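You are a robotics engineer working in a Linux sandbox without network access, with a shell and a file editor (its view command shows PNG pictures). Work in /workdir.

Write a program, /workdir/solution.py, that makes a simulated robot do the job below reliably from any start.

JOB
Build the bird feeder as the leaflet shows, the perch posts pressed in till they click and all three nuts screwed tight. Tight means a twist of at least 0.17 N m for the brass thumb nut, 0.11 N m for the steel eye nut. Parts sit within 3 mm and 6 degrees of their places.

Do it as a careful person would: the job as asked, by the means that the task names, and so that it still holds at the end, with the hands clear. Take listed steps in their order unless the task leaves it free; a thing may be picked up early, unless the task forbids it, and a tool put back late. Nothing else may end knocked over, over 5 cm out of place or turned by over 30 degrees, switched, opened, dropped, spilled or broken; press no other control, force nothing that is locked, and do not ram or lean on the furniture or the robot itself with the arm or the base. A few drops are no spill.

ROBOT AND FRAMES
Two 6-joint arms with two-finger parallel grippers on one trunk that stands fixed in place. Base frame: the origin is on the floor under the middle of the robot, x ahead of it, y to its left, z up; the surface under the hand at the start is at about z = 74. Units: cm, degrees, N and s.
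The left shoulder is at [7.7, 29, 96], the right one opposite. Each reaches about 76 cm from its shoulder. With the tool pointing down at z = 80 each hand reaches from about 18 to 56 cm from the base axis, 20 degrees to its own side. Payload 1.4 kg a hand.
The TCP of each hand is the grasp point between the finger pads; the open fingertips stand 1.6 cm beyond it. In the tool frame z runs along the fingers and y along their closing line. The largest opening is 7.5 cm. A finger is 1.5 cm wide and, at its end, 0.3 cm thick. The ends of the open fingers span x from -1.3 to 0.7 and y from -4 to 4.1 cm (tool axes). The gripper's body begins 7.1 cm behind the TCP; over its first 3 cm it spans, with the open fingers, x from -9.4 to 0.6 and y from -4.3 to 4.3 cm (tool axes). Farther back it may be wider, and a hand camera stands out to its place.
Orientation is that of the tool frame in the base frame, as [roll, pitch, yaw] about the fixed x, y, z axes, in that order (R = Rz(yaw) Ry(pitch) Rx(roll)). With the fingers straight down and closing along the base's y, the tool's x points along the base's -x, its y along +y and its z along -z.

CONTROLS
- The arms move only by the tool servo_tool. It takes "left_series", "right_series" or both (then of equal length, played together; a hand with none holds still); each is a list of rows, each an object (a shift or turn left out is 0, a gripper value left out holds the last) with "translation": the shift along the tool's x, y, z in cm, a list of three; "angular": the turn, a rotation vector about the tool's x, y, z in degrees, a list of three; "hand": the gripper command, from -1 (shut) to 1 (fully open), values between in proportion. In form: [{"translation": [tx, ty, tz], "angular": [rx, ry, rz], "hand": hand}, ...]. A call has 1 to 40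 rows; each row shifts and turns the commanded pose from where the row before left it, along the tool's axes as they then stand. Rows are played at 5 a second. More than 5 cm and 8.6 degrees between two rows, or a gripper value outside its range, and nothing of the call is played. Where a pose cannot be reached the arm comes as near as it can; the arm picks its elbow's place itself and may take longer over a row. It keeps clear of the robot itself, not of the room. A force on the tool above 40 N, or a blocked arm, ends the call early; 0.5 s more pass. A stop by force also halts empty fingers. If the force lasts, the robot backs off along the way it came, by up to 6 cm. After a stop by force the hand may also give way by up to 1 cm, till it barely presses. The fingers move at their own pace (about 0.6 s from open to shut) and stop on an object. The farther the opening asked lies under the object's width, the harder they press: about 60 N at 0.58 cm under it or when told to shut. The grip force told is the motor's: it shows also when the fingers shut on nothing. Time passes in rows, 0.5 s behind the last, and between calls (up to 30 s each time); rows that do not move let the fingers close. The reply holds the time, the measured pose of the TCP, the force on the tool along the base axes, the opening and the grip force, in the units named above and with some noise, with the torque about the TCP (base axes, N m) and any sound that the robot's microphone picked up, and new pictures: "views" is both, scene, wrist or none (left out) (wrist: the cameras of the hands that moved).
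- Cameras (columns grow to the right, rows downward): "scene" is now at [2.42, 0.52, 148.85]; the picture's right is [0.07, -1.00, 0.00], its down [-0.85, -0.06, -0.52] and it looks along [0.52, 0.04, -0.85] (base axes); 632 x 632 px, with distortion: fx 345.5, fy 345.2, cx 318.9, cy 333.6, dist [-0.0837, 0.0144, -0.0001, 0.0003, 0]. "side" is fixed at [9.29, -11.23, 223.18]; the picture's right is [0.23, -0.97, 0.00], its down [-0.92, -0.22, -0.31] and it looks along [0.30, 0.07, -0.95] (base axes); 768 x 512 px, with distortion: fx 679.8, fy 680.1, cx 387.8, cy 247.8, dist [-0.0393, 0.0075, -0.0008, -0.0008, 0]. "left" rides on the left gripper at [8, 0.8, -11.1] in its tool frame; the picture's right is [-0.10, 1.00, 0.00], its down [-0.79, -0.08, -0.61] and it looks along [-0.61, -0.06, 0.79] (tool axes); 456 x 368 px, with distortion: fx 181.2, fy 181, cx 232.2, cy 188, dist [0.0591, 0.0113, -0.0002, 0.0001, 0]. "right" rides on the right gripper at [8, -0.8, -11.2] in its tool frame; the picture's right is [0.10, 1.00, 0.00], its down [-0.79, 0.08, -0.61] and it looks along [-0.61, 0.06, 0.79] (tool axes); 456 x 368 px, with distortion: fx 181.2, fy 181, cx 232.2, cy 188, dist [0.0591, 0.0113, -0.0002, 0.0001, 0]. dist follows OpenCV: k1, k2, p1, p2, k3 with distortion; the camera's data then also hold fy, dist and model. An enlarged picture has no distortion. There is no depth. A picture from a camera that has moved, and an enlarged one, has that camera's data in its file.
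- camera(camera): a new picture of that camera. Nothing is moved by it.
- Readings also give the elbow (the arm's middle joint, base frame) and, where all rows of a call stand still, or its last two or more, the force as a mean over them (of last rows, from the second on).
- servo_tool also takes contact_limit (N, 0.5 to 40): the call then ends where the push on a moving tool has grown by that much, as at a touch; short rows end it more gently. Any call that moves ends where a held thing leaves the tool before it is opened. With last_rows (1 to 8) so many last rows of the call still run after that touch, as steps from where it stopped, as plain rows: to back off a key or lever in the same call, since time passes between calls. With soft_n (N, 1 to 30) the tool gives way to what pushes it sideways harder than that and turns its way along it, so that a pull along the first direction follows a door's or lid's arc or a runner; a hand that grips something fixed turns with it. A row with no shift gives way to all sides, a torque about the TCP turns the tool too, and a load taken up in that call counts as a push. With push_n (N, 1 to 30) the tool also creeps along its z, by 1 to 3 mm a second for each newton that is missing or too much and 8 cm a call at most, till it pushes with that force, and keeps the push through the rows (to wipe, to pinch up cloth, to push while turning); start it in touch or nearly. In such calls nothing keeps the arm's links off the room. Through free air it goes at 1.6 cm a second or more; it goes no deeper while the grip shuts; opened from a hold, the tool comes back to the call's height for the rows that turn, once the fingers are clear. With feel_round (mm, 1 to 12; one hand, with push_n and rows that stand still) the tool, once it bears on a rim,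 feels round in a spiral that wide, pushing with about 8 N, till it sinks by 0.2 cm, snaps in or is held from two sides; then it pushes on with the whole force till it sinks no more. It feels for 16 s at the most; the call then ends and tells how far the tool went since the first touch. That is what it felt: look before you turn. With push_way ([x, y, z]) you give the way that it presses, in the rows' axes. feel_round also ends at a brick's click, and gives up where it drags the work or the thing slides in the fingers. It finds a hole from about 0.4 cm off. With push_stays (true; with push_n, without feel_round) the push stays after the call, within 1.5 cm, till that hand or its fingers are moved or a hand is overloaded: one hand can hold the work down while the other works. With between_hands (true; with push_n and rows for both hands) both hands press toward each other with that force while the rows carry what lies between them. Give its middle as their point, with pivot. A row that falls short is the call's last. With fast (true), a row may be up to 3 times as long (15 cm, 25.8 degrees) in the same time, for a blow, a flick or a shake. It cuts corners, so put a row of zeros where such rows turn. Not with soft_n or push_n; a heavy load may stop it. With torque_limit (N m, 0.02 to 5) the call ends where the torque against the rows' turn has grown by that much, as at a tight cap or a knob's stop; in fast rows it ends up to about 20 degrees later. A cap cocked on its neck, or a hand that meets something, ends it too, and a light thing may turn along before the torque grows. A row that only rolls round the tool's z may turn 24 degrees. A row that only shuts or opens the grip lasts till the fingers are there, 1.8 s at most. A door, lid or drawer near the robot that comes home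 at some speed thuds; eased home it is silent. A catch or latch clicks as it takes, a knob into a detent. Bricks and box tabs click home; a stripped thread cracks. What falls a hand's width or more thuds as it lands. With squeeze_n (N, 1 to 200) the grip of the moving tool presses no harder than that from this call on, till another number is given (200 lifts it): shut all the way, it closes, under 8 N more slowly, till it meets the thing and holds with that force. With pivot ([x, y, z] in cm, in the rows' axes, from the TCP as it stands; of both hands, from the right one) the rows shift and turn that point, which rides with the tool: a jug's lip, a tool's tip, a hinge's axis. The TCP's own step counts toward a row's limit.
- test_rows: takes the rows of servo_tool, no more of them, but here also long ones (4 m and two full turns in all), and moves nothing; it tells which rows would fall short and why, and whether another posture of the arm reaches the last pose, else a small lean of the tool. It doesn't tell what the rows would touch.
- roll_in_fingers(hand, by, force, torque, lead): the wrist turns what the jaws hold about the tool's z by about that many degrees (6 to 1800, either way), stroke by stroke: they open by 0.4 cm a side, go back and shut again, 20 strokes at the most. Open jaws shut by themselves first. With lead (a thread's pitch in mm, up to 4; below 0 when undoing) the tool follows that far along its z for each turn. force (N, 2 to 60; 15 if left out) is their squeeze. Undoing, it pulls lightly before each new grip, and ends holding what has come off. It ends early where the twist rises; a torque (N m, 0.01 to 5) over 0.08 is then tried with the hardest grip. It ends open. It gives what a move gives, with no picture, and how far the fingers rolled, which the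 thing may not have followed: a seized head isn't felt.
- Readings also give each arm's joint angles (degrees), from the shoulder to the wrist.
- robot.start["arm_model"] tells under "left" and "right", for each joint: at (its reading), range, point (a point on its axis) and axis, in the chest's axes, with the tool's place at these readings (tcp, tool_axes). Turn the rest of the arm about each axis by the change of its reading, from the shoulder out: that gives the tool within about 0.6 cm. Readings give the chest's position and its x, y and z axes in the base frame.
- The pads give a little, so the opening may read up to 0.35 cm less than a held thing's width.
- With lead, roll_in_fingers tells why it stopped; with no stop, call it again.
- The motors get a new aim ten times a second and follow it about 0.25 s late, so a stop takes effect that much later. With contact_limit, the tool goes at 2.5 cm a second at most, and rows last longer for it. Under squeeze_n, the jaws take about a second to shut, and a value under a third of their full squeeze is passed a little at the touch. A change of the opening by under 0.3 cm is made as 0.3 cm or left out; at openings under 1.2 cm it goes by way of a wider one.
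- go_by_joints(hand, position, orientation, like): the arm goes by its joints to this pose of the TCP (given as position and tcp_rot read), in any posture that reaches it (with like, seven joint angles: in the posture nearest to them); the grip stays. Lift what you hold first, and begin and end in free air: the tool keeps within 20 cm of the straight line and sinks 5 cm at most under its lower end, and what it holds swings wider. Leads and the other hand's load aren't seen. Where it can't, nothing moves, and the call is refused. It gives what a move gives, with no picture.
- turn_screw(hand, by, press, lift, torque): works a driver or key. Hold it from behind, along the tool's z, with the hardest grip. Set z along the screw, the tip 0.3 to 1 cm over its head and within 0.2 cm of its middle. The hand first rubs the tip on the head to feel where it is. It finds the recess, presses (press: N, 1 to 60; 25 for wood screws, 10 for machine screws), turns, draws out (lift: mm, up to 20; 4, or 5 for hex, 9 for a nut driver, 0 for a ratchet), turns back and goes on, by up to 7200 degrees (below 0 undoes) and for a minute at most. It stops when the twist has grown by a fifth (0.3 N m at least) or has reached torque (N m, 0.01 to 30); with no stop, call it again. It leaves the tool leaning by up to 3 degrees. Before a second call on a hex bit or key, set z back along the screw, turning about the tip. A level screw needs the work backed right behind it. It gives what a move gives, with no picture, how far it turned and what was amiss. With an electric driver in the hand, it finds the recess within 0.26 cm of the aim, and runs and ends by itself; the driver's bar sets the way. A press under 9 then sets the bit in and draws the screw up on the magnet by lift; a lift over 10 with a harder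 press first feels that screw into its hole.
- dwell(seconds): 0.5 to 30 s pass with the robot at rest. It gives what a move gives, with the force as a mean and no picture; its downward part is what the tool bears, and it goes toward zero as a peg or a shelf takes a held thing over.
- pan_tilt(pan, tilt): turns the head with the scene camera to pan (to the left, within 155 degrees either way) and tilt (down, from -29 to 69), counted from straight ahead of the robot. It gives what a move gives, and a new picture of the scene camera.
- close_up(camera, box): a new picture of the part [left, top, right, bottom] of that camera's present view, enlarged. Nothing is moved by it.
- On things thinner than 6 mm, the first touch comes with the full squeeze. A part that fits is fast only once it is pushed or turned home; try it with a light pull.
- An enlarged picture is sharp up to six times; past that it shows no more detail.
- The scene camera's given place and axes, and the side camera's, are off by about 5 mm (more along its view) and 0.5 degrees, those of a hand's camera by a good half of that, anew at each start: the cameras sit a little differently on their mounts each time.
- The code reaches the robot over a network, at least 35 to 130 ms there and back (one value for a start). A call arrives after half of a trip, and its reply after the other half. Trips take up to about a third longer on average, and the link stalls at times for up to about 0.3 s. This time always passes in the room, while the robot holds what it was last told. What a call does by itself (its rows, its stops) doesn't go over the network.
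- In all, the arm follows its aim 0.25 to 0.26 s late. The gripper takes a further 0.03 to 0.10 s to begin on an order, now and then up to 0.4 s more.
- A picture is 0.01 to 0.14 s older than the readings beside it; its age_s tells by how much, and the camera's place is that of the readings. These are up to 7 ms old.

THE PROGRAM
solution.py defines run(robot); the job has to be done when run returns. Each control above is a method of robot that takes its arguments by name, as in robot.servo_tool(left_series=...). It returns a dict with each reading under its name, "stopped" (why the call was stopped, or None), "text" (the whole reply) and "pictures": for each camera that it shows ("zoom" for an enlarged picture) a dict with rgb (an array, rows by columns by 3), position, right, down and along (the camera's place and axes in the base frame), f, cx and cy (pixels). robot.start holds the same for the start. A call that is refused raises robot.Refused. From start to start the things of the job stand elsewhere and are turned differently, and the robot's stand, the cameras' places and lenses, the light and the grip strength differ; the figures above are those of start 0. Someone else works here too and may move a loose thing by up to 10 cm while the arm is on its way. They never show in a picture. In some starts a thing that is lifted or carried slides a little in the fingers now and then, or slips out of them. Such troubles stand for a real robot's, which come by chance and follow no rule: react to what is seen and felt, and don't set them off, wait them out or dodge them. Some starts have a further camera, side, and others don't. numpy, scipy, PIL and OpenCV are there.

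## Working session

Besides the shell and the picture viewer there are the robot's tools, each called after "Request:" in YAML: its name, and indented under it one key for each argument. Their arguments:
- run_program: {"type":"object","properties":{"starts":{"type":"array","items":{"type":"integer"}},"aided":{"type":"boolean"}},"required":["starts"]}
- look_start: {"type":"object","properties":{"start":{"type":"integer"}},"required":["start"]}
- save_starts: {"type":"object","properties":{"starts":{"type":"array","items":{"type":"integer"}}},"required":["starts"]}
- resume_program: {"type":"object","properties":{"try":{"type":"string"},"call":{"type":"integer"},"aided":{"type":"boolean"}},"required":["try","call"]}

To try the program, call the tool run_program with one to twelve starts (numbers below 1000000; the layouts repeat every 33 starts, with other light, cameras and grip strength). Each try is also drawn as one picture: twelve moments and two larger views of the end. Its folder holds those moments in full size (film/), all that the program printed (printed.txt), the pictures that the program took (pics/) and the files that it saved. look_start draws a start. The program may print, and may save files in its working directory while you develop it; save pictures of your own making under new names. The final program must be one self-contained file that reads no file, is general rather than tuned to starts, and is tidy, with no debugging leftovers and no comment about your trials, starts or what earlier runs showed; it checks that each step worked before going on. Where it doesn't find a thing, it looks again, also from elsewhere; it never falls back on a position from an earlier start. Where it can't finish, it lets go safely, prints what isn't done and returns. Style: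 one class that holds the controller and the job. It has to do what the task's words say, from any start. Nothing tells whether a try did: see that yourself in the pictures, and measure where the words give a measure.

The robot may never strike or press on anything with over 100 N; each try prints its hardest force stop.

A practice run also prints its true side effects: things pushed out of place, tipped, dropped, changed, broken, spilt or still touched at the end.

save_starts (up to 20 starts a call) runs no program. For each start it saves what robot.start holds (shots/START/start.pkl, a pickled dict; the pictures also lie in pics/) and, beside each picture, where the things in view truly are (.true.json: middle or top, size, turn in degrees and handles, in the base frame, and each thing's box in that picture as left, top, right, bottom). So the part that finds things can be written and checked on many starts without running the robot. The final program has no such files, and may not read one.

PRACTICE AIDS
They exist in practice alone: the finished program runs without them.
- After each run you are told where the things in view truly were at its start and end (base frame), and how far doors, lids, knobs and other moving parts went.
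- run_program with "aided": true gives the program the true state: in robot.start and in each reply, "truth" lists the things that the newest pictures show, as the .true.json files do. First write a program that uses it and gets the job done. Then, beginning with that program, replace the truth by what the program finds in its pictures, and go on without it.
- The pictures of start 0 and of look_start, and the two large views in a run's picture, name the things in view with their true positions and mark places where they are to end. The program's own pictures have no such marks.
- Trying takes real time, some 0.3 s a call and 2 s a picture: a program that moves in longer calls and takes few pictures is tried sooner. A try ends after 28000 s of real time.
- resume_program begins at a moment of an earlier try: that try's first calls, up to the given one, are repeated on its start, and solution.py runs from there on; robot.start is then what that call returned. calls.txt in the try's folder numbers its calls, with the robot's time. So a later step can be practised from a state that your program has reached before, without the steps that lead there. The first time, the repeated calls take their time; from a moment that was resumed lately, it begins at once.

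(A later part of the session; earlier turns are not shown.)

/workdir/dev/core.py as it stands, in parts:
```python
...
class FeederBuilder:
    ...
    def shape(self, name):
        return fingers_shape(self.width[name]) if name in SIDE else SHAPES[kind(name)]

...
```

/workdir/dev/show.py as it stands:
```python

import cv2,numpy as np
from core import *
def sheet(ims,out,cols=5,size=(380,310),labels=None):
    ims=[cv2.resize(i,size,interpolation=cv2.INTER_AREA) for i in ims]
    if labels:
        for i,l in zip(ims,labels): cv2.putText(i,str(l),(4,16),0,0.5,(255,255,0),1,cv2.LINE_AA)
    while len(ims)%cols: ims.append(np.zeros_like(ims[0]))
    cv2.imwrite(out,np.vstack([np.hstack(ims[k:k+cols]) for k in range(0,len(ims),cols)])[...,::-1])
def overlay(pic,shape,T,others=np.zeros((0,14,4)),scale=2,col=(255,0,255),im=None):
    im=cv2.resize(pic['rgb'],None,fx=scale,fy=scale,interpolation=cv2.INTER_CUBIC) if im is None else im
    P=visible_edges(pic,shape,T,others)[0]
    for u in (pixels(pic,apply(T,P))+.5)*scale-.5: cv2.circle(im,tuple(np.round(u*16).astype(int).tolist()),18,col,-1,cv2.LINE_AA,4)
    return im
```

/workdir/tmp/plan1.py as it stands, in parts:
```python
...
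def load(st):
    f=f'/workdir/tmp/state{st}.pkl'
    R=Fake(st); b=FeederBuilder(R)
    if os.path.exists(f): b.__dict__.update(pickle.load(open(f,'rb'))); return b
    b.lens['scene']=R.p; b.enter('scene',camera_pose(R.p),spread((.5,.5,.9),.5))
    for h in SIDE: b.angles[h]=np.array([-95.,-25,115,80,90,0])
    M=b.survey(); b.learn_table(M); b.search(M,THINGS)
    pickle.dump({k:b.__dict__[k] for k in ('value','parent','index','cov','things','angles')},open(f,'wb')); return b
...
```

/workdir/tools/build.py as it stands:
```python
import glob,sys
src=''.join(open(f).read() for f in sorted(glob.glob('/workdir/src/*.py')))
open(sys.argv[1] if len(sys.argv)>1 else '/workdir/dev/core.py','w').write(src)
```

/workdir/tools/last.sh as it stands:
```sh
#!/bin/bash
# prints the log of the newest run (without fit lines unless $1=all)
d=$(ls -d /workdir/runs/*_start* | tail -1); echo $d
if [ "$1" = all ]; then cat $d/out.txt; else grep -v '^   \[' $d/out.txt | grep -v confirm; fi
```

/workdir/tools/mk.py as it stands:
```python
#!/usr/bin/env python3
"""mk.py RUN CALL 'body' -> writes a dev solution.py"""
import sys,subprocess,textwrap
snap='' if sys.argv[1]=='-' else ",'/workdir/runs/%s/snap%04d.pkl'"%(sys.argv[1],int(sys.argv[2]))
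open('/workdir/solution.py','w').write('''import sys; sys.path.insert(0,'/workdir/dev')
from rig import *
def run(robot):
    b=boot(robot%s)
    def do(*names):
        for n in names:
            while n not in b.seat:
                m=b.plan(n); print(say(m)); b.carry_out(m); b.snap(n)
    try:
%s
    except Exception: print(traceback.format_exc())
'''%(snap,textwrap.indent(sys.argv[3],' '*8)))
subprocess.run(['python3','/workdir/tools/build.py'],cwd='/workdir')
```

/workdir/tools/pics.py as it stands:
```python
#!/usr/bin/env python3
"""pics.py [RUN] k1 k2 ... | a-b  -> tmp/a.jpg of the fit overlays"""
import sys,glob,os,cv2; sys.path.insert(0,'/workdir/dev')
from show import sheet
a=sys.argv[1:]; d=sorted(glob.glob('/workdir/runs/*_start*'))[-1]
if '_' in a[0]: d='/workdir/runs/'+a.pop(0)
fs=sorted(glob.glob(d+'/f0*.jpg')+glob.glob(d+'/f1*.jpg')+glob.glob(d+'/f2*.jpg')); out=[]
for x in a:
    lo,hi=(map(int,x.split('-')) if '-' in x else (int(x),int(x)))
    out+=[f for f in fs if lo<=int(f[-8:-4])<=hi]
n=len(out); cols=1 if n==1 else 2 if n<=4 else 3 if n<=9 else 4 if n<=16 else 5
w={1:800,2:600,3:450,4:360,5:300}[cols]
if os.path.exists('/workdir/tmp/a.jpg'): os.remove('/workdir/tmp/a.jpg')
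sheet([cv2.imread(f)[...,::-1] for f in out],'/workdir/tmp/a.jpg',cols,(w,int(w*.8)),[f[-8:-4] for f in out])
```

View /workdir/tmp/a.jpg

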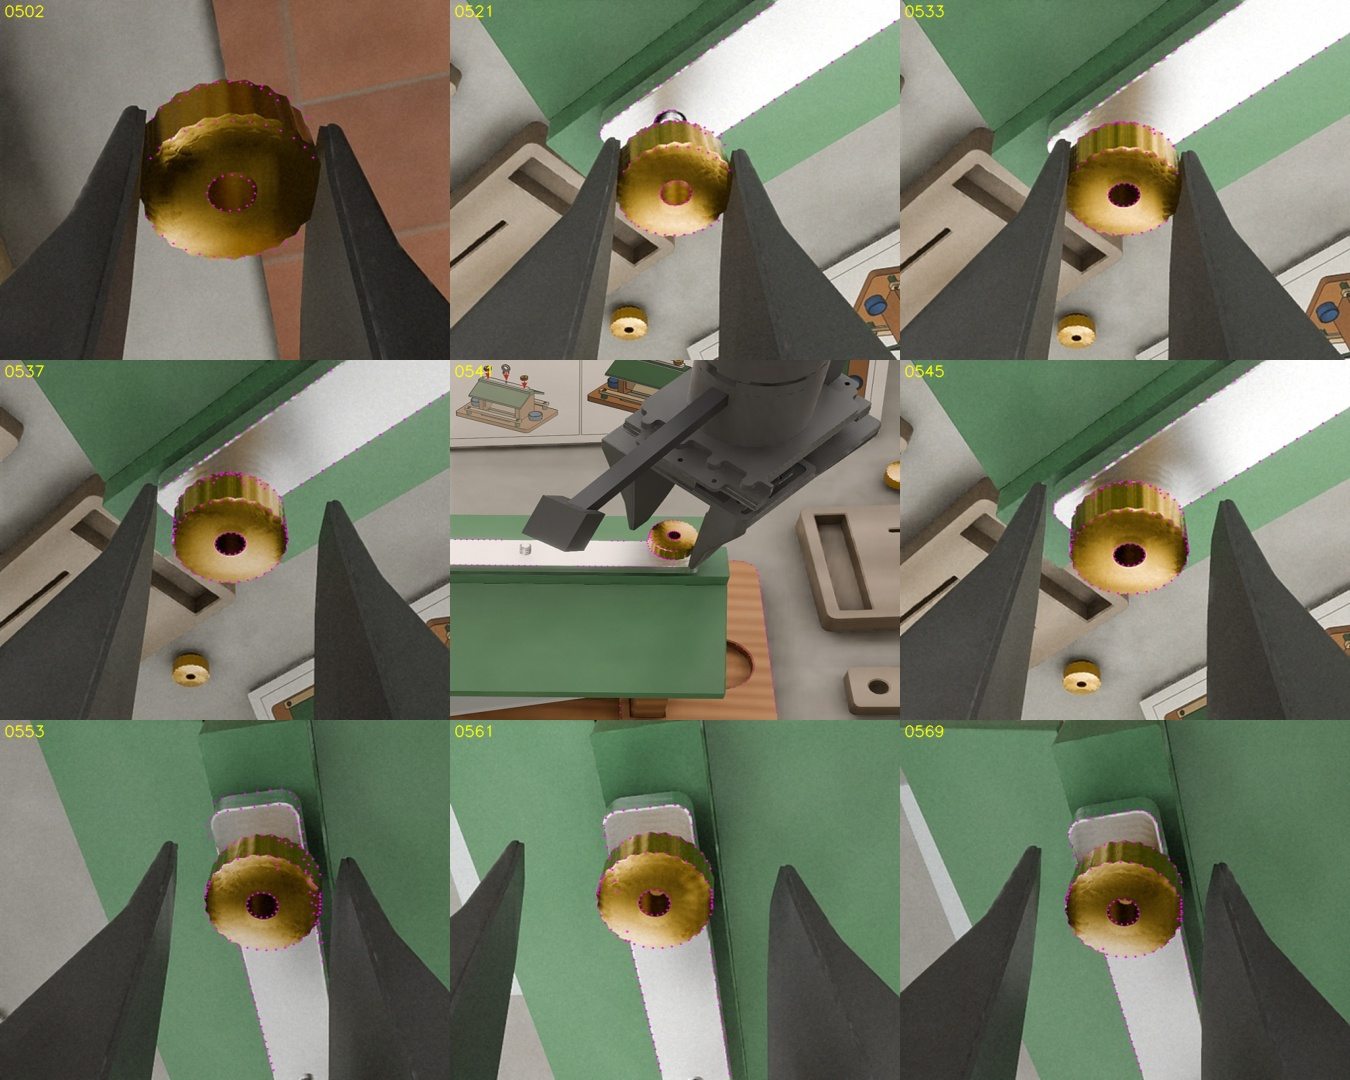

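```bash
cd /workdir && python3 tools/mk.py 023_start18 388 "
name='thumb 1'; hand='right'; rise=0.84
place=b.nearest_alike(name,min(b.free_places(name),key=lambda T:apart(b.pose('floor')@T,b.pose(name))[0]),inv(b.pose('floor'))@b.pose(name))
def st(tag):
    r=b.reply; print('#%d %.0fs'%(b.robot.n,b.robot.t),tag,'off',b.offsets(name,place).ravel(),'tilt %.1f'%tilt(b.pose(name)),'tool',(inv(b.pose('floor')@place)@b.pose(hand))[:3,3],'F',r[hand+'_force'],'Mz',r[hand+'_ft_torque'][2],'w',r[hand+'_width'],'q6 %.0f'%b.angles[hand][5],'floor',b.pose('floor')[:2,3],'%.1f'%heading(b.pose('floor')[:2,0]),said(r))
def at(a,z): return b.pose('floor')@place@shift(0,0,z)@turn(2,a)@G0
G0=turn(2,heading((inv(b.pose('floor')@place)@b.pose(hand))[:2,0])+180)@turn(1,180)@shift(0.1,0,0)
A=np.arange(-270,271,5); ok=[a for a in A if joint_room(b.angles_for(hand,at(a,2.6)))>4]; print(ok)
lo=hi=0
while lo-5 in ok: lo-=5
while hi+5 in ok: hi+=5
print(lo,hi)
def roll(a0,a1,z0,z1,per,**o):
    n=int(np.ceil(abs(a1-a0)/per)); return b.play({hand:[b.commanded(hand,at(a,z)) for a,z in zip(np.linspace(a0,a1,n+1)[1:],np.linspace(z0,z1,n+1)[1:])]},**o)
if hi>=10: roll(0,hi,3.1,3.1,8)
b.sight(hand,name,place); b.home_in(hand,lambda:at(hi,3.0),0.07); st('aim')
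b.slide(hand,-0.55*UP,0.15); b.sight(hand,name,place); st('pushed')
z=(inv(b.pose('floor')@place)@b.pose(hand))[2,3]-0.15
for k in range(16):
    per=[8,15,15,25,25,25,15,15][min(k,7)]
    if k: b.grip(hand,0,15); st('shut')
    tr=roll(hi,lo,z,z-0.05,per,torque_limit=0.15,**(dict(fast=True) if per>8.5 else {})); st('turned %d'%per)
    if tr: break
    if k==0: b.enter(name,shift(0,0,0.55)@place,spread(0.05,1),'floor')
    b.grip(hand,3.3); st('open')
    roll(lo,hi,z,z,25,fast=True)
    b.loosen(name,spread((0.02,0.02,0.08),0.3)); b.sight(hand,name,place); st('back')
    z=b.offsets(name,place)[0,2]+2.1
    b.home_in(hand,lambda:at(hi,z),0.15,1)
b.snap('stopped')
b.play({hand:[b.command[hand]]*3}); st('still')
for k in range(3):
    b.grip(hand,0,45); st('shut')
    tr=b.play({hand:[b.command[hand]@turn(2,3*i) for i in range(1,9)]},torque_limit=0.25); st('tighten')
    b.play({hand:[b.command[hand]]*3}); st('still')
b.grip(hand,3.3); b.sight(hand,name,place); st('open')
"
```

```text
(no output)
```

Request:
resume_program:
  try: "023_start18"
  call: 388

```text
start 18: the program ran to its end; ended at 369 s after 1 calls; force stops 0; side effects: gr nut0 is still touched; picture: runs/024_start18/film.png
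truly, at the start (base frame, cm): feeder floor middle [43.0, -2.0, 82.5], turned -90.0 degrees; seed wedge middle [27.3, 5.8, 75.8], turned -91.0 degrees; steel seed pan middle [25.9, -11.4, 74.9], turned 115.0 degrees; blue water cup middle [33.7, -36.4, 75.5], turned 120.0 degrees; perch rail middle [36.0, 32.2, 74.5], turned -98.0 degrees; hopper end middle [53.1, -22.4, 80.8], turned -87.0 degrees; clear hopper pane middle [50.8, -33.2, 78.4], turned -87.0 degrees; steel seed pan middle [27.3, -25.5, 74.9], turned -90.0 degrees; blue water cup middle [30.8, -49.7, 75.5], turned -62.0 degrees; perch rail middle [55.0, 20.3, 74.5], turned -172.0 degrees; hopper end middle [54.0, -43.6, 80.8], turned 93.0 degrees; clear hopper pane middle [56.4, -32.9, 78.4], turned -87.0 degrees; green feeder roof middle [51.7, 38.0, 76.7], turned 113.0 degrees; hanger bar middle [28.0, 31.6, 74.8], turned -83.0 degrees; green perch post middle [22.6, -33.8, 74.8], turned -100.0 degrees; green perch post middle [33.9, -23.9, 74.8], turned -61.0 degrees
truly, at the end (base frame, cm): feeder floor middle [44.1, -1.8, 82.5], turned -91.0 degrees; seed wedge middle [27.3, 5.8, 75.8], turned -91.0 degrees; steel seed pan middle [25.9, -11.4, 74.9], turned 115.0 degrees; blue water cup middle [33.7, -36.4, 75.5], turned 120.0 degrees; perch rail middle [36.0, 32.2, 74.5], turned -98.0 degrees; hopper end middle [44.2, 5.6, 81.2], turned -92.0 degrees; clear hopper pane middle [48.8, -0.7, 79.3], turned -92.0 degrees; steel seed pan middle [27.3, -25.5, 74.9], turned -90.0 degrees; blue water cup middle [30.8, -49.7, 75.5], turned -62.0 degrees; perch rail middle [55.0, 20.3, 74.5], turned -172.0 degrees; hopper end middle [43.9, -9.3, 81.2], turned 89.0 degrees; clear hopper pane middle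 [39.9, -1.3, 80.7], turned -85.0 degrees; green feeder roof middle [44.0, -1.8, 86.6], turned 89.0 degrees; hanger bar middle [44.0, -1.8, 90.1], turned -91.0 degrees; green perch post middle [22.6, -33.8, 74.8], turned -100.0 degrees; green perch post middle [33.9, -23.9, 74.8], turned -61.0 degrees
```

```bash
cd /workdir; tools/last.sh | cut -c1-420
```

```text
/workdir/runs/024_start18
[np.int64(-270), np.int64(-265), np.int64(-260), np.int64(-255), np.int64(-250), np.int64(-245), np.int64(-240), np.int64(-235), np.int64(-230), np.int64(-225), np.int64(-220), np.int64(-215), np.int64(-210), np.int64(-205), np.int64(-200), np.int64(-195), np.int64(-190), np.int64(-185), np.int64(-180), np.int64(-175), np.int64(-170), np.int64(-40), np.int64(-35), np.int64(-30), np.int64(-25), np.int64(-20), np.int64
-40 190
Traceback (most recent call last):
  File "solution.py", line 24, in run
    if hi>=10: roll(0,hi,3.1,3.1,8)
               ~~~~^^^^^^^^^^^^^^^^
  File "solution.py", line 23, in roll
    n=int(np.ceil(abs(a1-a0)/per)); return b.play({hand:[b.commanded(hand,at(a,z)) for a,z in zip(np.linspace(a0,a1,n+1)[1:],np.linspace(z0,z1,n+1)[1:])]},**o)
                                           ~~~~~~^^^^^^^^^^^^^^^^^^^^^^^^^^^^^^^^^^^^^^^^^^^^^^^^^^^^^^^^^^^^^^^^^^^^^^^^^^^^^^^^^^^^^^^^^^^^^^^^^^^^^^^^^^^^^^
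  File "/workdir/dev/core.py", line 1156, in play
    reply = self.call('servo_tool', **series, **options)
  File "/workdir/dev/core.py", line 1139, in call
    self.reply = getattr(self.robot, tool)(**arguments)
                 ~~~~~~~~~~~~~~~~~~~~~~~~~^^^^^^^^^^^^^
  File "/workdir/dev/rig.py", line 10, in f
    w=time.time(); out=getattr(s.r,k)(**a); w=time.time()-w; s.w[k]=s.w.get(k,0)+w; s.n+=1; s.t=out.get('t',s.t)
                       ~~~~~~~~~~~~~~^^^^^
Refused: row 1 steps farther than a row can; nothing moved
```

```bash
cd /workdir && sed -i 's/; print(ok)$//; s/^        if hi>=10: roll(0,hi,3.1,3.1,8)/        b.glide(hand,at(0,3.3)); roll(0,hi,3.3,3.3,8)/' solution.py && grep -n 'glide' solution.py
```

```text
24:        b.glide(hand,at(0,3.3)); roll(0,hi,3.3,3.3,8)
```

Request:
resume_program:
  try: "023_start18"
  call: 388

```text
start 18: the program ran to its end; ended at 487 s after 75 calls; force stops 0; side effects: none; picture: runs/025_start18/film.png
truly, at the start (base frame, cm): feeder floor middle [43.0, -2.0, 82.5], turned -90.0 degrees; seed wedge middle [27.3, 5.8, 75.8], turned -91.0 degrees; steel seed pan middle [25.9, -11.4, 74.9], turned 115.0 degrees; blue water cup middle [33.7, -36.4, 75.5], turned 120.0 degrees; perch rail middle [36.0, 32.2, 74.5], turned -98.0 degrees; hopper end middle [53.1, -22.4, 80.8], turned -87.0 degrees; clear hopper pane middle [50.8, -33.2, 78.4], turned -87.0 degrees; steel seed pan middle [27.3, -25.5, 74.9], turned -90.0 degrees; blue water cup middle [30.8, -49.7, 75.5], turned -62.0 degrees; perch rail middle [55.0, 20.3, 74.5], turned -172.0 degrees; hopper end middle [54.0, -43.6, 80.8], turned 93.0 degrees; clear hopper pane middle [56.4, -32.9, 78.4], turned -87.0 degrees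; green feeder roof middle [51.7, 38.0, 76.7], turned 113.0 degrees; hanger bar middle [28.0, 31.6, 74.8], turned -83.0 degrees; green perch post middle [22.6, -33.8, 74.8], turned -100.0 degrees; green perch post middle [33.9, -23.9, 74.8], turned -61.0 degrees
truly, at the end (base frame, cm): feeder floor middle [44.0, -1.8, 82.5], turned -91.0 degrees; seed wedge middle [27.3, 5.8, 75.8], turned -91.0 degrees; steel seed pan middle [25.9, -11.4, 74.9], turned 115.0 degrees; blue water cup middle [33.7, -36.4, 75.5], turned 120.0 degrees; perch rail middle [36.0, 32.2, 74.5], turned -98.0 degrees; hopper end middle [44.1, 5.5, 81.2], turned -92.0 degrees; steel seed pan middle [27.3, -25.5, 74.9], turned -90.0 degrees; blue water cup middle [30.8, -49.7, 75.5], turned -62.0 degrees; perch rail middle [55.0, 20.3, 74.5], turned -172.0 degrees; hopper end middle [43.8, -9.3, 81.2], turned 89.0 degrees; clear hopper pane middle [39.8, -1.3, 80.7], turned -85.0 degrees; green feeder roof middle [44.0, -1.9, 86.6], turned 89.0 degrees; hanger bar middle [44.0, -1.8, 90.1], turned -91.0 degrees; green perch post middle [22.6, -33.8, 74.8], turned -100.0 degrees; green perch post middle [33.9, -23.9, 74.8], turned -61.0 degrees; green perch post middle [43.7, -43.9, 74.8], turned 167.0 degrees
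```

```bash
cd /workdir; tools/last.sh | cut -c1-420
```

```text
/workdir/runs/025_start18
-40 190
#394 378s aim off [0.12 0.08 1.13] tilt 5.8 tool [0.05 0.06 3.01] F [0.2, 0.1, -0.2] Mz -0.01 w 2.42 q6 -109 floor [43.94 -1.86] -91.2 []
#396 380s pushed off [ 0.03 -0.    0.68] tilt 5.5 tool [ 0.02 -0.04  2.58] F [-0.9, -0.6, 0.0] Mz 0.0 w 2.34 q6 -109 floor [43.93 -1.85] -91.2 []
#397 386s turned 8 off [-0.28 -0.15  0.63] tilt 5.7 tool [-0.12 -0.15  2.53] F [2.8, 0.7, 3.1] Mz 0.08 w 2.34 q6 110 floor [43.93 -1.85] -91.2 []
#398 387s open off [ 0.01 -0.06  0.63] tilt 0.4 tool [-0.04 -0.2   2.43] F [1.0, 1.0, 0.5] Mz -0.01 w 3.35 q6 110 floor [43.93 -1.85] -91.2 []
#400 390s back off [-0.02 -0.13  0.53] tilt 0.6 tool [ 0.08 -0.25  2.4 ] F [2.6, 2.0, -0.2] Mz 0.0 w 3.35 q6 -109 floor [43.92 -1.82] -91.3 []
#402 393s shut off [-0.02 -0.13  0.53] tilt 0.6 tool [0.08 0.2  2.63] F [0.2, 0.9, 1.2] Mz 0.01 w 2.42 q6 -109 floor [43.92 -1.82] -91.3 []
#403 397s turned 15 off [-0.02 -0.13  0.53] tilt 0.6 tool [-0.15 -0.13  2.52] F [2.6, 0.6, 1.2] Mz 0.07 w 2.42 q6 110 floor [43.92 -1.82] -91.3 []
#404 398s open off [-0.02 -0.13  0.53] tilt 0.6 tool [-0.04 -0.14  2.51] F [0.8, 0.9, 0.2] Mz 0.0 w 3.33 q6 110 floor [43.92 -1.82] -91.3 []
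#406 400s back off [-0.01 -0.12  0.52] tilt 1.1 tool [ 0.05 -0.2   2.73] F [-2.0, -2.0, 0.4] Mz -0.02 w 3.33 q6 -109 floor [43.91 -1.8 ] -91.3 []
#408 403s shut off [-0.01 -0.12  0.52] tilt 1.1 tool [0.07 0.18 2.66] F [0.0, 0.3, -0.3] Mz 0.04 w 2.42 q6 -109 floor [43.91 -1.8 ] -91.3 []
#409 407s turned 15 off [-0.01 -0.12  0.52] tilt 1.1 tool [-0.02 -0.02  2.51] F [3.5, 1.9, 1.6] Mz 0.04 w 2.42 q6 110 floor [43.91 -1.8 ] -91.3 []
#410 408s open off [-0.01 -0.12  0.52] tilt 1.1 tool [ 0.   -0.07  2.47] F [-0.8, -0.2, -0.3] Mz 0.01 w 3.3 q6 110 floor [43.91 -1.8 ] -91.3 []
#412 410s back off [-0.01 -0.15  0.41] tilt 1.3 tool [ 0.09 -0.25  2.57] F [2.3, 1.6, 0.9] Mz -0.03 w 3.3 q6 -109 floor [43.91 -1.79] -91.4 []
#414 413s shut off [-0.01 -0.15  0.41] tilt 1.3 tool [0.08 0.15 2.62] F [-0.1, 0.6, 0.8] Mz 0.04 w 2.37 q6 -109 floor [43.91 -1.79] -91.4 []
#415 416s turned 25 off [-0.01 -0.15  0.41] tilt 1.3 tool [-0.01 -0.03  2.48] F [-0.6, -1.2, 1.5] Mz 0.03 w 2.37 q6 110 floor [43.91 -1.79] -91.4 []
#416 417s open off [-0.01 -0.15  0.41] tilt 1.3 tool [ 0.04 -0.08  2.51] F [0.0, -0.3, -0.4] Mz 0.01 w 3.28 q6 110 floor [43.91 -1.79] -91.4 []
#418 420s back off [-0.02 -0.17  0.3 ] tilt 1.5 tool [-0.01 -0.26  2.61] F [-1.8, -2.0, -0.2] Mz 0.01 w 3.28 q6 -109 floor [43.91 -1.79] -91.4 []
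#420 422s shut off [-0.02 -0.17  0.3 ] tilt 1.5 tool [0.06 0.19 2.48] F [1.4, 1.8, 3.1] Mz -0.01 w 2.42 q6 -109 floor [43.91 -1.79] -91.4 []
#421 425s turned 25 off [-0.02 -0.17  0.3 ] tilt 1.5 tool [-0.07 -0.04  2.35] F [2.7, 1.5, -0.1] Mz 0.06 w 2.42 q6 110 floor [43.91 -1.79] -91.4 []
#422 426s open off [-0.02 -0.17  0.3 ] tilt 1.5 tool [-0.02 -0.11  2.31] F [-0.3, -0.2, -0.8] Mz 0.01 w 3.33 q6 110 floor [43.91 -1.79] -91.4 []
#424 429s back off [-0.02 -0.18  0.23] tilt 1.5 tool [ 0.07 -0.29  2.41] F [2.6, 1.9, 0.6] Mz -0.03 w 3.33 q6 -108 floor [43.91 -1.78] -91.4 []
#426 432s shut off [-0.02 -0.18  0.23] tilt 1.5 tool [0.09 0.2  2.36] F [-2.0, -0.5, -1.0] Mz -0.02 w 2.42 q6 -109 floor [43.91 -1.78] -91.4 []
#427 434s turned 25 off [-0.02 -0.18  0.23] tilt 1.5 tool [-0.06 -0.04  2.33] F [1.3, 2.1, 1.7] Mz 0.04 w 2.39 q6 110 floor [43.91 -1.78] -91.4 []
#428 435s open off [-0.02 -0.18  0.23] tilt 1.5 tool [ 0.05 -0.21  2.23] F [1.5, 0.5, 0.4] Mz 0.01 w 3.3 q6 110 floor [43.91 -1.78] -91.4 []
#430 438s back off [-0.03 -0.19  0.15] tilt 1.6 tool [ 0.08 -0.24  2.35] F [-2.2, -0.5, -1.3] Mz -0.04 w 3.3 q6 -108 floor [43.93 -1.78] -91.3 []
#432 441s shut off [-0.03 -0.19  0.15] tilt 1.6 tool [0.12 0.18 2.22] F [0.0, 0.4, 0.1] Mz 0.02 w 2.39 q6 -109 floor [43.93 -1.78] -91.3 []
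#433 445s turned 15 off [-0.03 -0.19  0.15] tilt 1.6 tool [-0.09 -0.11  2.18] F [3.2, 1.0, 2.0] Mz 0.06 w 2.39 q6 110 floor [43.93 -1.78] -91.3 []
#434 446s open off [-0.03 -0.19  0.15] tilt 1.6 tool [ 0.02 -0.2   2.25] F [-1.2, -1.0, 0.1] Mz 0.01 w 3.3 q6 110 floor [43.93 -1.78] -91.3 []
#436 448s back off [-0.02 -0.19  0.09] tilt 1.7 tool [ 0.04 -0.26  2.22] F [2.4, 1.7, -0.3] Mz -0.02 w 3.3 q6 -109 floor [43.93 -1.78] -91.4 []
#438 451s shut off [-0.02 -0.19  0.09] tilt 1.7 tool [0.05 0.13 2.29] F [1.5, 2.1, 2.5] Mz -0.03 w 2.42 q6 -109 floor [43.93 -1.78] -91.4 []
#439 455s turned 15 off [-0.02 -0.19  0.09] tilt 1.7 tool [-0.07 -0.06  2.23] F [1.6, 1.0, 3.0] Mz 0.05 w 2.42 q6 110 floor [43.93 -1.78] -91.4 []
#440 456s open off [-0.02 -0.19  0.09] tilt 1.7 tool [-0.01 -0.08  2.18] F [-1.1, 0.0, -1.0] Mz 0.03 w 3.33 q6 110 floor [43.93 -1.78] -91.4 []
#442 458s back off [-0.02 -0.18  0.03] tilt 1.6 tool [ 0.08 -0.28  2.23] F [1.9, 1.1, 0.7] Mz 0.0 w 3.33 q6 -109 floor [43.93 -1.79] -91.4 []
#444 461s shut off [-0.02 -0.18  0.03] tilt 1.6 tool [0.05 0.18 2.21] F [1.0, 0.0, 3.5] Mz -0.06 w 2.39 q6 -109 floor [43.93 -1.79] -91.4 []
#445 465s turned 15 off [-0.02 -0.18  0.03] tilt 1.6 tool [-0.07 -0.09  2.11] F [-3.2, -1.0, 0.0] Mz 0.01 w 2.39 q6 110 floor [43.93 -1.79] -91.4 []
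#446 466s open off [-0.02 -0.18  0.03] tilt 1.6 tool [-0.03 -0.13  2.08] F [0.7, 0.7, 1.0] Mz -0.02 w 3.3 q6 110 floor [43.93 -1.79] -91.4 []
#448 469s back off [-0.02 -0.19 -0.05] tilt 1.6 tool [ 0.02 -0.23  2.15] F [-1.3, -1.0, -1.1] Mz -0.03 w 3.3 q6 -109 floor [43.93 -1.79] -91.4 []
#450 471s shut off [-0.02 -0.19 -0.05] tilt 1.6 tool [0.06 0.15 2.05] F [-1.0, -1.0, 0.3] Mz 0.03 w 2.39 q6 -109 floor [43.93 -1.79] -91.4 []
#451 474s turned 15 off [-0.02 -0.19 -0.05] tilt 1.6 tool [-0.01  0.05  1.99] F [-0.7, -0.3, -0.6] Mz -0.06 w 2.42 q6 -2 floor [43.93 -1.79] -91.4 ['stopped in row 9 (right hand): the torque grew by the amount asked; the commanded pose is now the measured one']
SNAP 451 stopped t=474 wall 187 cpu 3 {'servo_tool': 172, 'close_up': 11}
#452 475s still off [-0.02 -0.19 -0.05] tilt 1.6 tool [-0.01  0.03  2.01] F [-0.1, 0.4, 0.6] Mz -0.03 w 2.42 q6 -2 floor [43.93 -1.79] -91.4 []
#453 476s shut off [-0.02 -0.19 -0.05] tilt 1.6 tool [0.   0.07 2.  ] F [1.8, 1.8, 2.2] Mz -0.03 w 2.37 q6 -2 floor [43.93 -1.79] -91.4 []
#454 478s tighten off [-0.02 -0.19 -0.05] tilt 1.6 tool [0.05 0.13 2.  ] F [0.7, -0.3, 0.6] Mz -0.03 w 2.37 q6 3 floor [43.93 -1.79] -91.4 ['stopped in row 4 (right hand): the torque grew by the amount asked; the commanded pose is now the measured one']
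#455 479s still off [-0.02 -0.19 -0.05] tilt 1.6 tool [0.05 0.13 2.  ] F [-0.4, 0.1, -0.1] Mz -0.02 w 2.37 q6 3 floor [43.93 -1.79] -91.4 []
#456 480s shut off [-0.02 -0.19 -0.05] tilt 1.6 tool [0.05 0.13 2.  ] F [0.4, -0.1, 1.0] Mz 0.03 w 2.37 q6 3 floor [43.93 -1.79] -91.4 []
#457 481s tighten off [-0.02 -0.19 -0.05] tilt 1.6 tool [0.05 0.14 1.99] F [-1.6, 0.4, -0.1] Mz -0.08 w 2.37 q6 7 floor [43.93 -1.79] -91.4 ['stopped in row 3 (right hand): the torque grew by the amount asked; the commanded pose is now the measured one']
#458 482s still off [-0.02 -0.19 -0.05] tilt 1.6 tool [0.04 0.14 2.  ] F [-1.8, -0.6, -0.2] Mz -0.05 w 2.37 q6 7 floor [43.93 -1.79] -91.4 []
#459 483s shut off [-0.02 -0.19 -0.05] tilt 1.6 tool [0.04 0.14 2.  ] F [-1.4, -0.2, 0.1] Mz -0.02 w 2.37 q6 7 floor [43.93 -1.79] -91.4 []
#460 484s tighten off [-0.02 -0.19 -0.05] tilt 1.6 tool [0.04 0.13 1.98] F [-1.3, 0.3, -0.6] Mz -0.07 w 2.37 q6 8 floor [43.93 -1.79] -91.4 ['stopped in row 3 (right hand): the torque grew by the amount asked; the commanded pose is now the measured one']
#461 486s still off [-0.02 -0.19 -0.05] tilt 1.6 tool [0.04 0.13 1.99] F [-1.4, -0.9, 0.8] Mz -0.02 w 2.37 q6 8 floor [43.93 -1.79] -91.4 []
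#463 487s open off [ 0.01 -0.09  0.09] tilt 1.1 tool [-0.01  0.13  2.15] F [-2.1, -0.7, -1.4] Mz 0.0 w 3.38 q6 8 floor [43.93 -1.79] -91.3 []
```

```bash
cd /workdir
python3 - <<'E'
import sys; sys.path.insert(0,'/workdir/dev')
import cv2,pickle,numpy as np
ims=[]
for k in (140,172):
    d=pickle.load(open('/workdir/runs/022_start18/f%04d.pkl'%k,'rb')); im=d['pic']['rgb']; print(im.shape,d['pic']['f'])
    h,w=im.shape[:2]
    a=im[int(h*.5):int(h*.68),int(w*.12):int(w*.28)]; b=im[int(h*.5):int(h*.68),int(w*.72):int(w*.88)]
    ims.append(np.hstack([cv2.resize(x,(600,520),interpolation=cv2.INTER_CUBIC) for x in (a,b)]))
cv2.imwrite('/workdir/tmp/a.jpg',np.vstack(ims)[...,::-1])
E
```

```text
(632, 632, 3) 1954.9
(632, 632, 3) 1954.9
```

View /workdir/tmp/a.jpg

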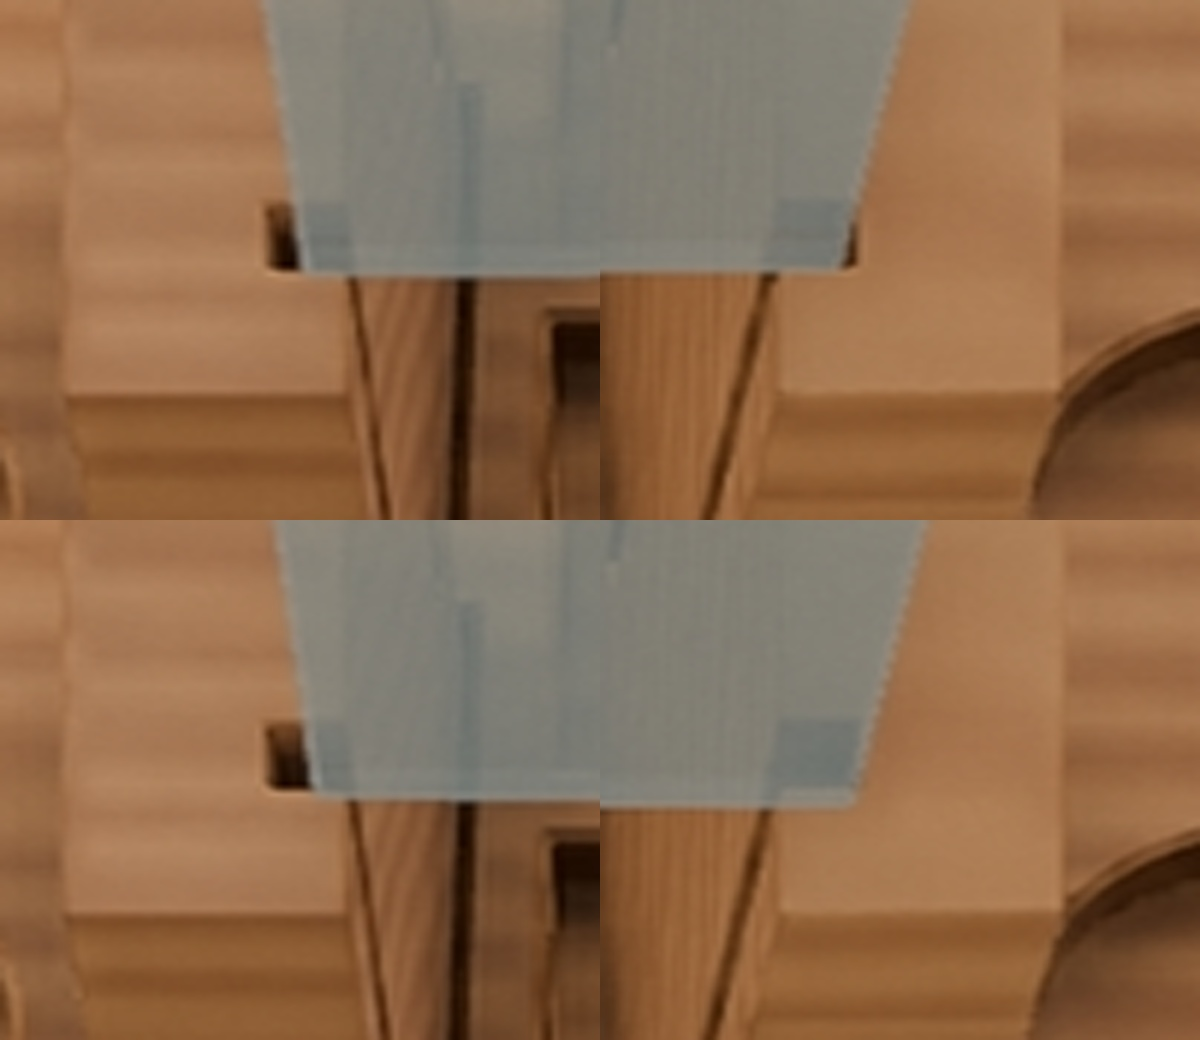

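```bash
cd /workdir && for s in 8 10 11 18; do echo == $s; grep -v '^   \[' runs/022_start$s/out.txt | sed -n '/MOVE end 1/,/MOVE pane 1/p' | grep -E 'MOVE|seen|left at' | cut -c1-110 | awk '{ $1=""; print }' ; done | head -70
```

```text
== 8
 end 1 right table cost 1.9 w1.8 tilt 10 slant 0 to [ 41. -44. 74.] grasp at [-0. -0.13 11.48]
 end 1 right fit cost 1.7 w1.8 tilt 25 slant 0 to [42.6 -3.98 74.96] grasp at [ 0. 2.78 10.14]
 93s seen [ 0. -0.04 15.39 0.01 -0.04 15.4 ]
 106s seen [-0.18 0.25 0.56 -0.13 0.25 0.71]
 109s seen [-0.23 0.19 0.61 -0.15 0.19 0.71]
 115s seen [-0.18 0.15 0.67 -0.15 0.15 0.65]
 120s seen [-0.15 0.18 0.67 -0.1 0.18 0.65]
 125s seen [-0.26 0.19 0.67 -0.1 0.19 0.66]
 130s seen [-0.24 0.18 0.73 -0.24 0.18 0.77]
 136s seen [-0.26 0.18 0.66 -0.1 0.18 0.65]
 140s seen [-0.22 0.19 0.67 -0.14 0.19 0.72]
 146s seen [-0.07 0.13 0.75 -0.32 0.13 0.74]
 149s seen [-0.19 0.16 0.71 -0.24 0.16 0.71]
 154s seen [-0.04 -0.16 0.9 -0.16 -0.16 0.65]
 160s seen [-0.1 -0.04 0.3 -0.05 -0.04 0.24]
 163s left at [-0.04 -0.06 -0.01 0.03 -0.06 -0.03]
 end 2 right table cost 2.7 w1.8 tilt 40 slant 0 to [31. 28. 74.] grasp at [ 0. 2.81 10.09]
 end 2 left fit cost 1.2 w1.8 tilt 20 slant 0 to [43.32 10.87 74.99] grasp at [-0. -2.76 10.15]
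 229s seen [ 0.01 -0.09 15.4 -0. -0.09 15.4 ]
 242s seen [-0.01 -0.09 0.24 0.04 -0.09 0.27]
 245s left at [-0.08 0.04 0.01 0.02 0.04 -0.04]
 pane 1 right fit cost 0.7 w0.3 tilt 15 slant 0 to [40.14 3.51 78. ] grasp at [ 2.65 -0. 6.97]
== 10
 end 1 right fit cost 4.1 w1.8 tilt 45 slant 0 to [42.55 8.2 74.98] grasp at [-0. -2.81 10.07]
 54s seen [-0.06 -0.07 15.15 -0.08 -0.07 15.15]
 67s seen [-0.02 -0.11 0.71 -0.07 -0.11 0.77]
 72s seen [-0.05 -0.13 0.73 -0.07 -0.13 0.78]
 76s seen [ 0. -0.13 0.69 -0.1 -0.13 0.77]
 79s seen [ 0.02 -0.13 0.68 -0.09 -0.13 0.78]
 82s seen [-0.01 -0.17 0.7 0.01 -0.17 0.83]
 88s seen [-0.02 -0.16 0.7 0. -0.15 0.82]
 91s seen [ 0.02 -0.2 0.69 -0.01 -0.2 0.8 ]
 95s seen [-0.06 -0.11 0.75 0.11 -0.11 0.85]
 101s seen [ 0.13 -0.06 0.09 -0.3 -0.05 0.05]
 104s left at [-0.11 0.04 -0.01 -0.46 0.05 -0.07]
 end 2 right fit cost 1.4 w1.8 tilt 20 slant 0 to [41.58 -6.4 75.01] grasp at [ 0. 2.76 10.15]
 124s seen [-0.07 -0.02 15.22 -0.02 -0.02 15.19]
 134s seen [-0.07 -0.09 0.23 0. -0.09 0.15]
 136s left at [-0.08 -0.08 -0.05 -0.01 -0.08 -0.03]
 pane 1 right fit cost 0.4 w0.3 tilt 15 slant 0 to [38.98 1.28 78.03] grasp at [ 0.15 -0. 6.97]
== 11
 end 1 right fit cost 3.5 w1.8 tilt 39 slant 0 to [43.93 6.5 75. ] grasp at [-0. -2.81 10.09]
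 54s seen [-0.08 -0.01 15.28 -0.04 -0.01 15.25]
 66s seen [ 0.03 -0.16 0.57 -0.03 -0.16 0.67]
 72s seen [-0.02 -0.13 0.6 -0.01 -0.13 0.67]
 76s seen [ 0.04 -0.1 -0.08 0.12 -0.1 -0.06]
 78s left at [ 0.11 -0.05 -0.05 0.27 -0.05 -0.03]
 end 2 right fit cost 1.4 w1.8 tilt 19 slant 0 to [43.02 -8.31 75.03] grasp at [ 0. 2.76 10.15]
 98s seen [-0.11 -0.15 15.82 -0.06 -0.15 15.75]
 104s seen [-0.08 0.06 15.22 -0.08 0.06 15.25]
 117s seen [-0.2 0.54 0.2 -0.21 0.54 0.43]
 120s left at [-0.17 0.46 0.05 -0.17 0.46 0.23]
 pane 1 right fit cost 2.2 w0.3 tilt 15 slant 3 to [40.14 -0.75 78.07] grasp at [-0.15 0. 6.97]
== 18
 end 1 right fit cost 2.3 w1.8 tilt 29 slant 0 to [42.73 5.27 75.04] grasp at [-0. -2.79 10.12]
 57s seen [ 0.06 0.05 15.43 0.09 0.05 15.41]
 71s seen [0.06 0.14 0.65 0.07 0.14 0.71]
 78s seen [0.08 0.12 0.17 0.11 0.12 0.17]
 81s left at [-0.01 0.01 0.06 -0.04 0.01 0.05]
 end 2 right fit cost 1.0 w1.8 tilt 19 slant 0 to [42.83 -9.01 75.06] grasp at [ 0. 0.16 11.45]
 103s seen [-0.01 0.03 15.29 -0.04 0.03 15.3 ]
 116s seen [ 0.07 -0.06 0.73 0.04 -0.06 0.74]
 119s seen [ 0.07 -0.11 0.43 0.04 -0.11 0.43]
 122s left at [ 0.03 0.22 0.1 0.03 0.22 -0.03]
 pane 1 right fit cost 0.3 w0.3 tilt 10 slant 0 to [39.96 -1.78 78.08] grasp at [ 0.13 -0. 6.98]
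```

```bash
cd /workdir && sed -n '/MOVE roof/,$p' runs/022_start10/out.txt | cut -c1-110 | sed -n '1,62p' | grep -v 's0.00'
```

```text
MOVE roof left fit cost 2.0 w2.4 tilt 15 slant 0 to [42.34  1.21 83.79] grasp at [-0.42  0.    6.33]
   [234] left roof s0.84 n262 part0.79 moved0.46 odd1
   [235] left floor s0.51 n61 part0.10 moved1.23 odd59
   [237] left roof s0.85 n263 part0.80 moved0.01 odd0
   [238] left roof s0.75 n257 part0.78 moved0.03 odd0
   [239] left roof s0.74 n256 part0.78 moved0.09 odd3
#246 212s before closing [-0.02 -0.02  0.02  0.   -0.   -0.  ] [-2.2, -0.5, 0.1]
#247 214s closed 2.35 2.4
   [240] left roof s0.74 n200 part0.61 moved0.10 odd1
#249 216s in hand [-0.02  0.02 -0.07 -0.07  0.18 -0.01]
SNAP 249  t=216 wall 525 cpu 24 {'servo_tool': 319, 'pan_tilt': 3, 'close_up': 178}
   [243] left wedge s0.80 n48 part0.25 moved0.27 odd2
   [247] left roof s0.74 n199 part0.60 moved0.02 odd1
   [248] scene floor s0.07 n262 part0.42 moved0.22 odd3
   [251] scene roof s0.75 n220 part0.58 moved0.27 odd2
   [255] left roof s0.75 n199 part0.60 moved0.02 odd0
   [259] left roof s0.67 n30 part0.09 moved0.04 odd1
   [263] left roof s0.78 n20 part0.06 moved0.02 odd0
#259 223s aimed 0 [0.   0.06 3.75 0.   0.01 3.8 ]
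#260 224s pushed [-0.02  0.28  3.34 -0.02  0.22  3.46] [0.7, -1.4, 11.0]
   [264] scene floor s0.07 n285 part0.46 moved0.12 odd1
   [267] scene roof s0.75 n214 part0.57 moved0.19 odd8
   [271] left roof s0.73 n200 part0.61 moved0.01 odd3
   [275] left roof s0.66 n31 part0.09 moved0.03 odd1
   [279] left roof s0.74 n20 part0.06 moved0.01 odd0
#264 224s seen [0.03 0.48 3.47 0.04 0.45 3.63]
#269 230s aimed 1 [-0.03 -0.01  3.79 -0.03 -0.01  3.83]
#270 231s pushed [0.01 0.23 3.46 0.01 0.2  3.5 ] [-0.1, 0.2, 14.3]
   [280] scene floor s0.08 n262 part0.42 moved0.44 odd8
   [283] scene roof s0.74 n211 part0.56 moved0.11 odd5
```

```bash
cd /workdir && sed -n '/MOVE end 1 right fit/,/MOVE end 2/p' runs/022_start8/out.txt | cut -c1-110 | grep -v 's0.00' | sed -n '24,62p'
```

```text
   [53] right floor s0.87 n265 part0.43 moved0.05 odd0
   [55] right end 1 s0.78 n86 part0.76 moved0.01 odd0
#87 93s seen [ 0.   -0.04 15.39  0.01 -0.04 15.4 ]
#88 94s lowered [-0.14 -0.01 13.27 -0.12 -0.01 13.3 ] [1.8, 0.9, -0.1]
   [56] right floor s0.85 n280 part0.46 moved0.06 odd1
   [57] right end 1 s0.77 n86 part0.76 moved0.01 odd0
#90 97s lowered [-0.09 -0.09  8.46 -0.08 -0.09  8.47] [-0.5, 0.7, -0.6]
   [58] right floor s0.83 n334 part0.54 moved0.10 odd1
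   [59] right end 1 s0.77 n86 part0.76 moved0.01 odd0
#92 99s lowered [ 0.05 -0.15  3.76 -0.06 -0.15  3.79] [-1.6, 2.5, 2.2]
   [60] right floor s0.80 n331 part0.54 moved0.11 odd2
   [61] right end 1 s0.70 n86 part0.76 moved0.02 odd3
#94 101s lowered [ 0.14 -0.15  1.23 -0.02 -0.15  1.24] [-1.6, 3.2, 2.0]
   [62] right floor s0.77 n340 part0.55 moved0.08 odd1
   [63] right end 1 s0.73 n74 part0.65 moved0.03 odd4
   [64] scene floor s0.78 n280 part0.45 moved0.07 odd2
   [67] right floor s0.78 n341 part0.56 moved0.02 odd0
   [68] right rod 2 s0.45 n45 part0.68 moved0.18 odd11
   [69] right end 1 s0.76 n74 part0.65 moved0.02 odd3
#101 104s aimed 0 [-0.02 -0.1   0.99  0.   -0.1   0.98]
#102 106s pushed [-0.05 -0.06  0.59 -0.03 -0.06  0.54] [-3.7, 1.1, 9.2]
   [70] right floor s0.76 n331 part0.54 moved0.09 odd2
   [71] right rod 2 s0.37 n29 part0.48 moved0.05 odd1
   [72] right end 1 s0.77 n67 part0.61 moved0.20 odd1
#103 106s seen [-0.18  0.25  0.56 -0.13  0.25  0.71]
#104 107s aimed 1 [-0.18  0.18  0.88 -0.11  0.18  1.05]
#105 109s pushed [-0.23  0.23  0.55 -0.16  0.23  0.7 ] [-4.1, 0.8, 8.9]
   [73] right floor s0.77 n319 part0.52 moved0.02 odd0
   [74] right rod 2 s0.41 n29 part0.48 moved0.11 odd4
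   [75] right end 1 s0.74 n70 part0.63 moved0.03 odd1
#106 109s seen [-0.23  0.19  0.61 -0.15  0.19  0.71]
#111 113s aimed 2 [-0.1   0.09  0.97 -0.07  0.09  0.96]
#112 115s pushed [-0.15  0.12  0.63 -0.12  0.12  0.63] [-1.1, 0.2, 7.6]
   [76] right floor s0.76 n319 part0.52 moved0.06 odd1
   [77] right rod 2 s0.34 n27 part0.44 moved0.03 odd0
   [78] right end 1 s0.76 n73 part0.66 moved0.04 odd1
#113 115s seen [-0.18  0.15  0.67 -0.15  0.15  0.65]
#118 119s aimed 3 [-0.12  0.09  0.93 -0.08  0.09  0.93]
#119 120s pushed [-0.13  0.15  0.64 -0.09  0.15  0.62] [-2.9, 1.9, 11.7]
```

```bash
cd /workdir && python3 tools/pics.py 022_start8 62 64 67 70
```

```text
(no output)
```

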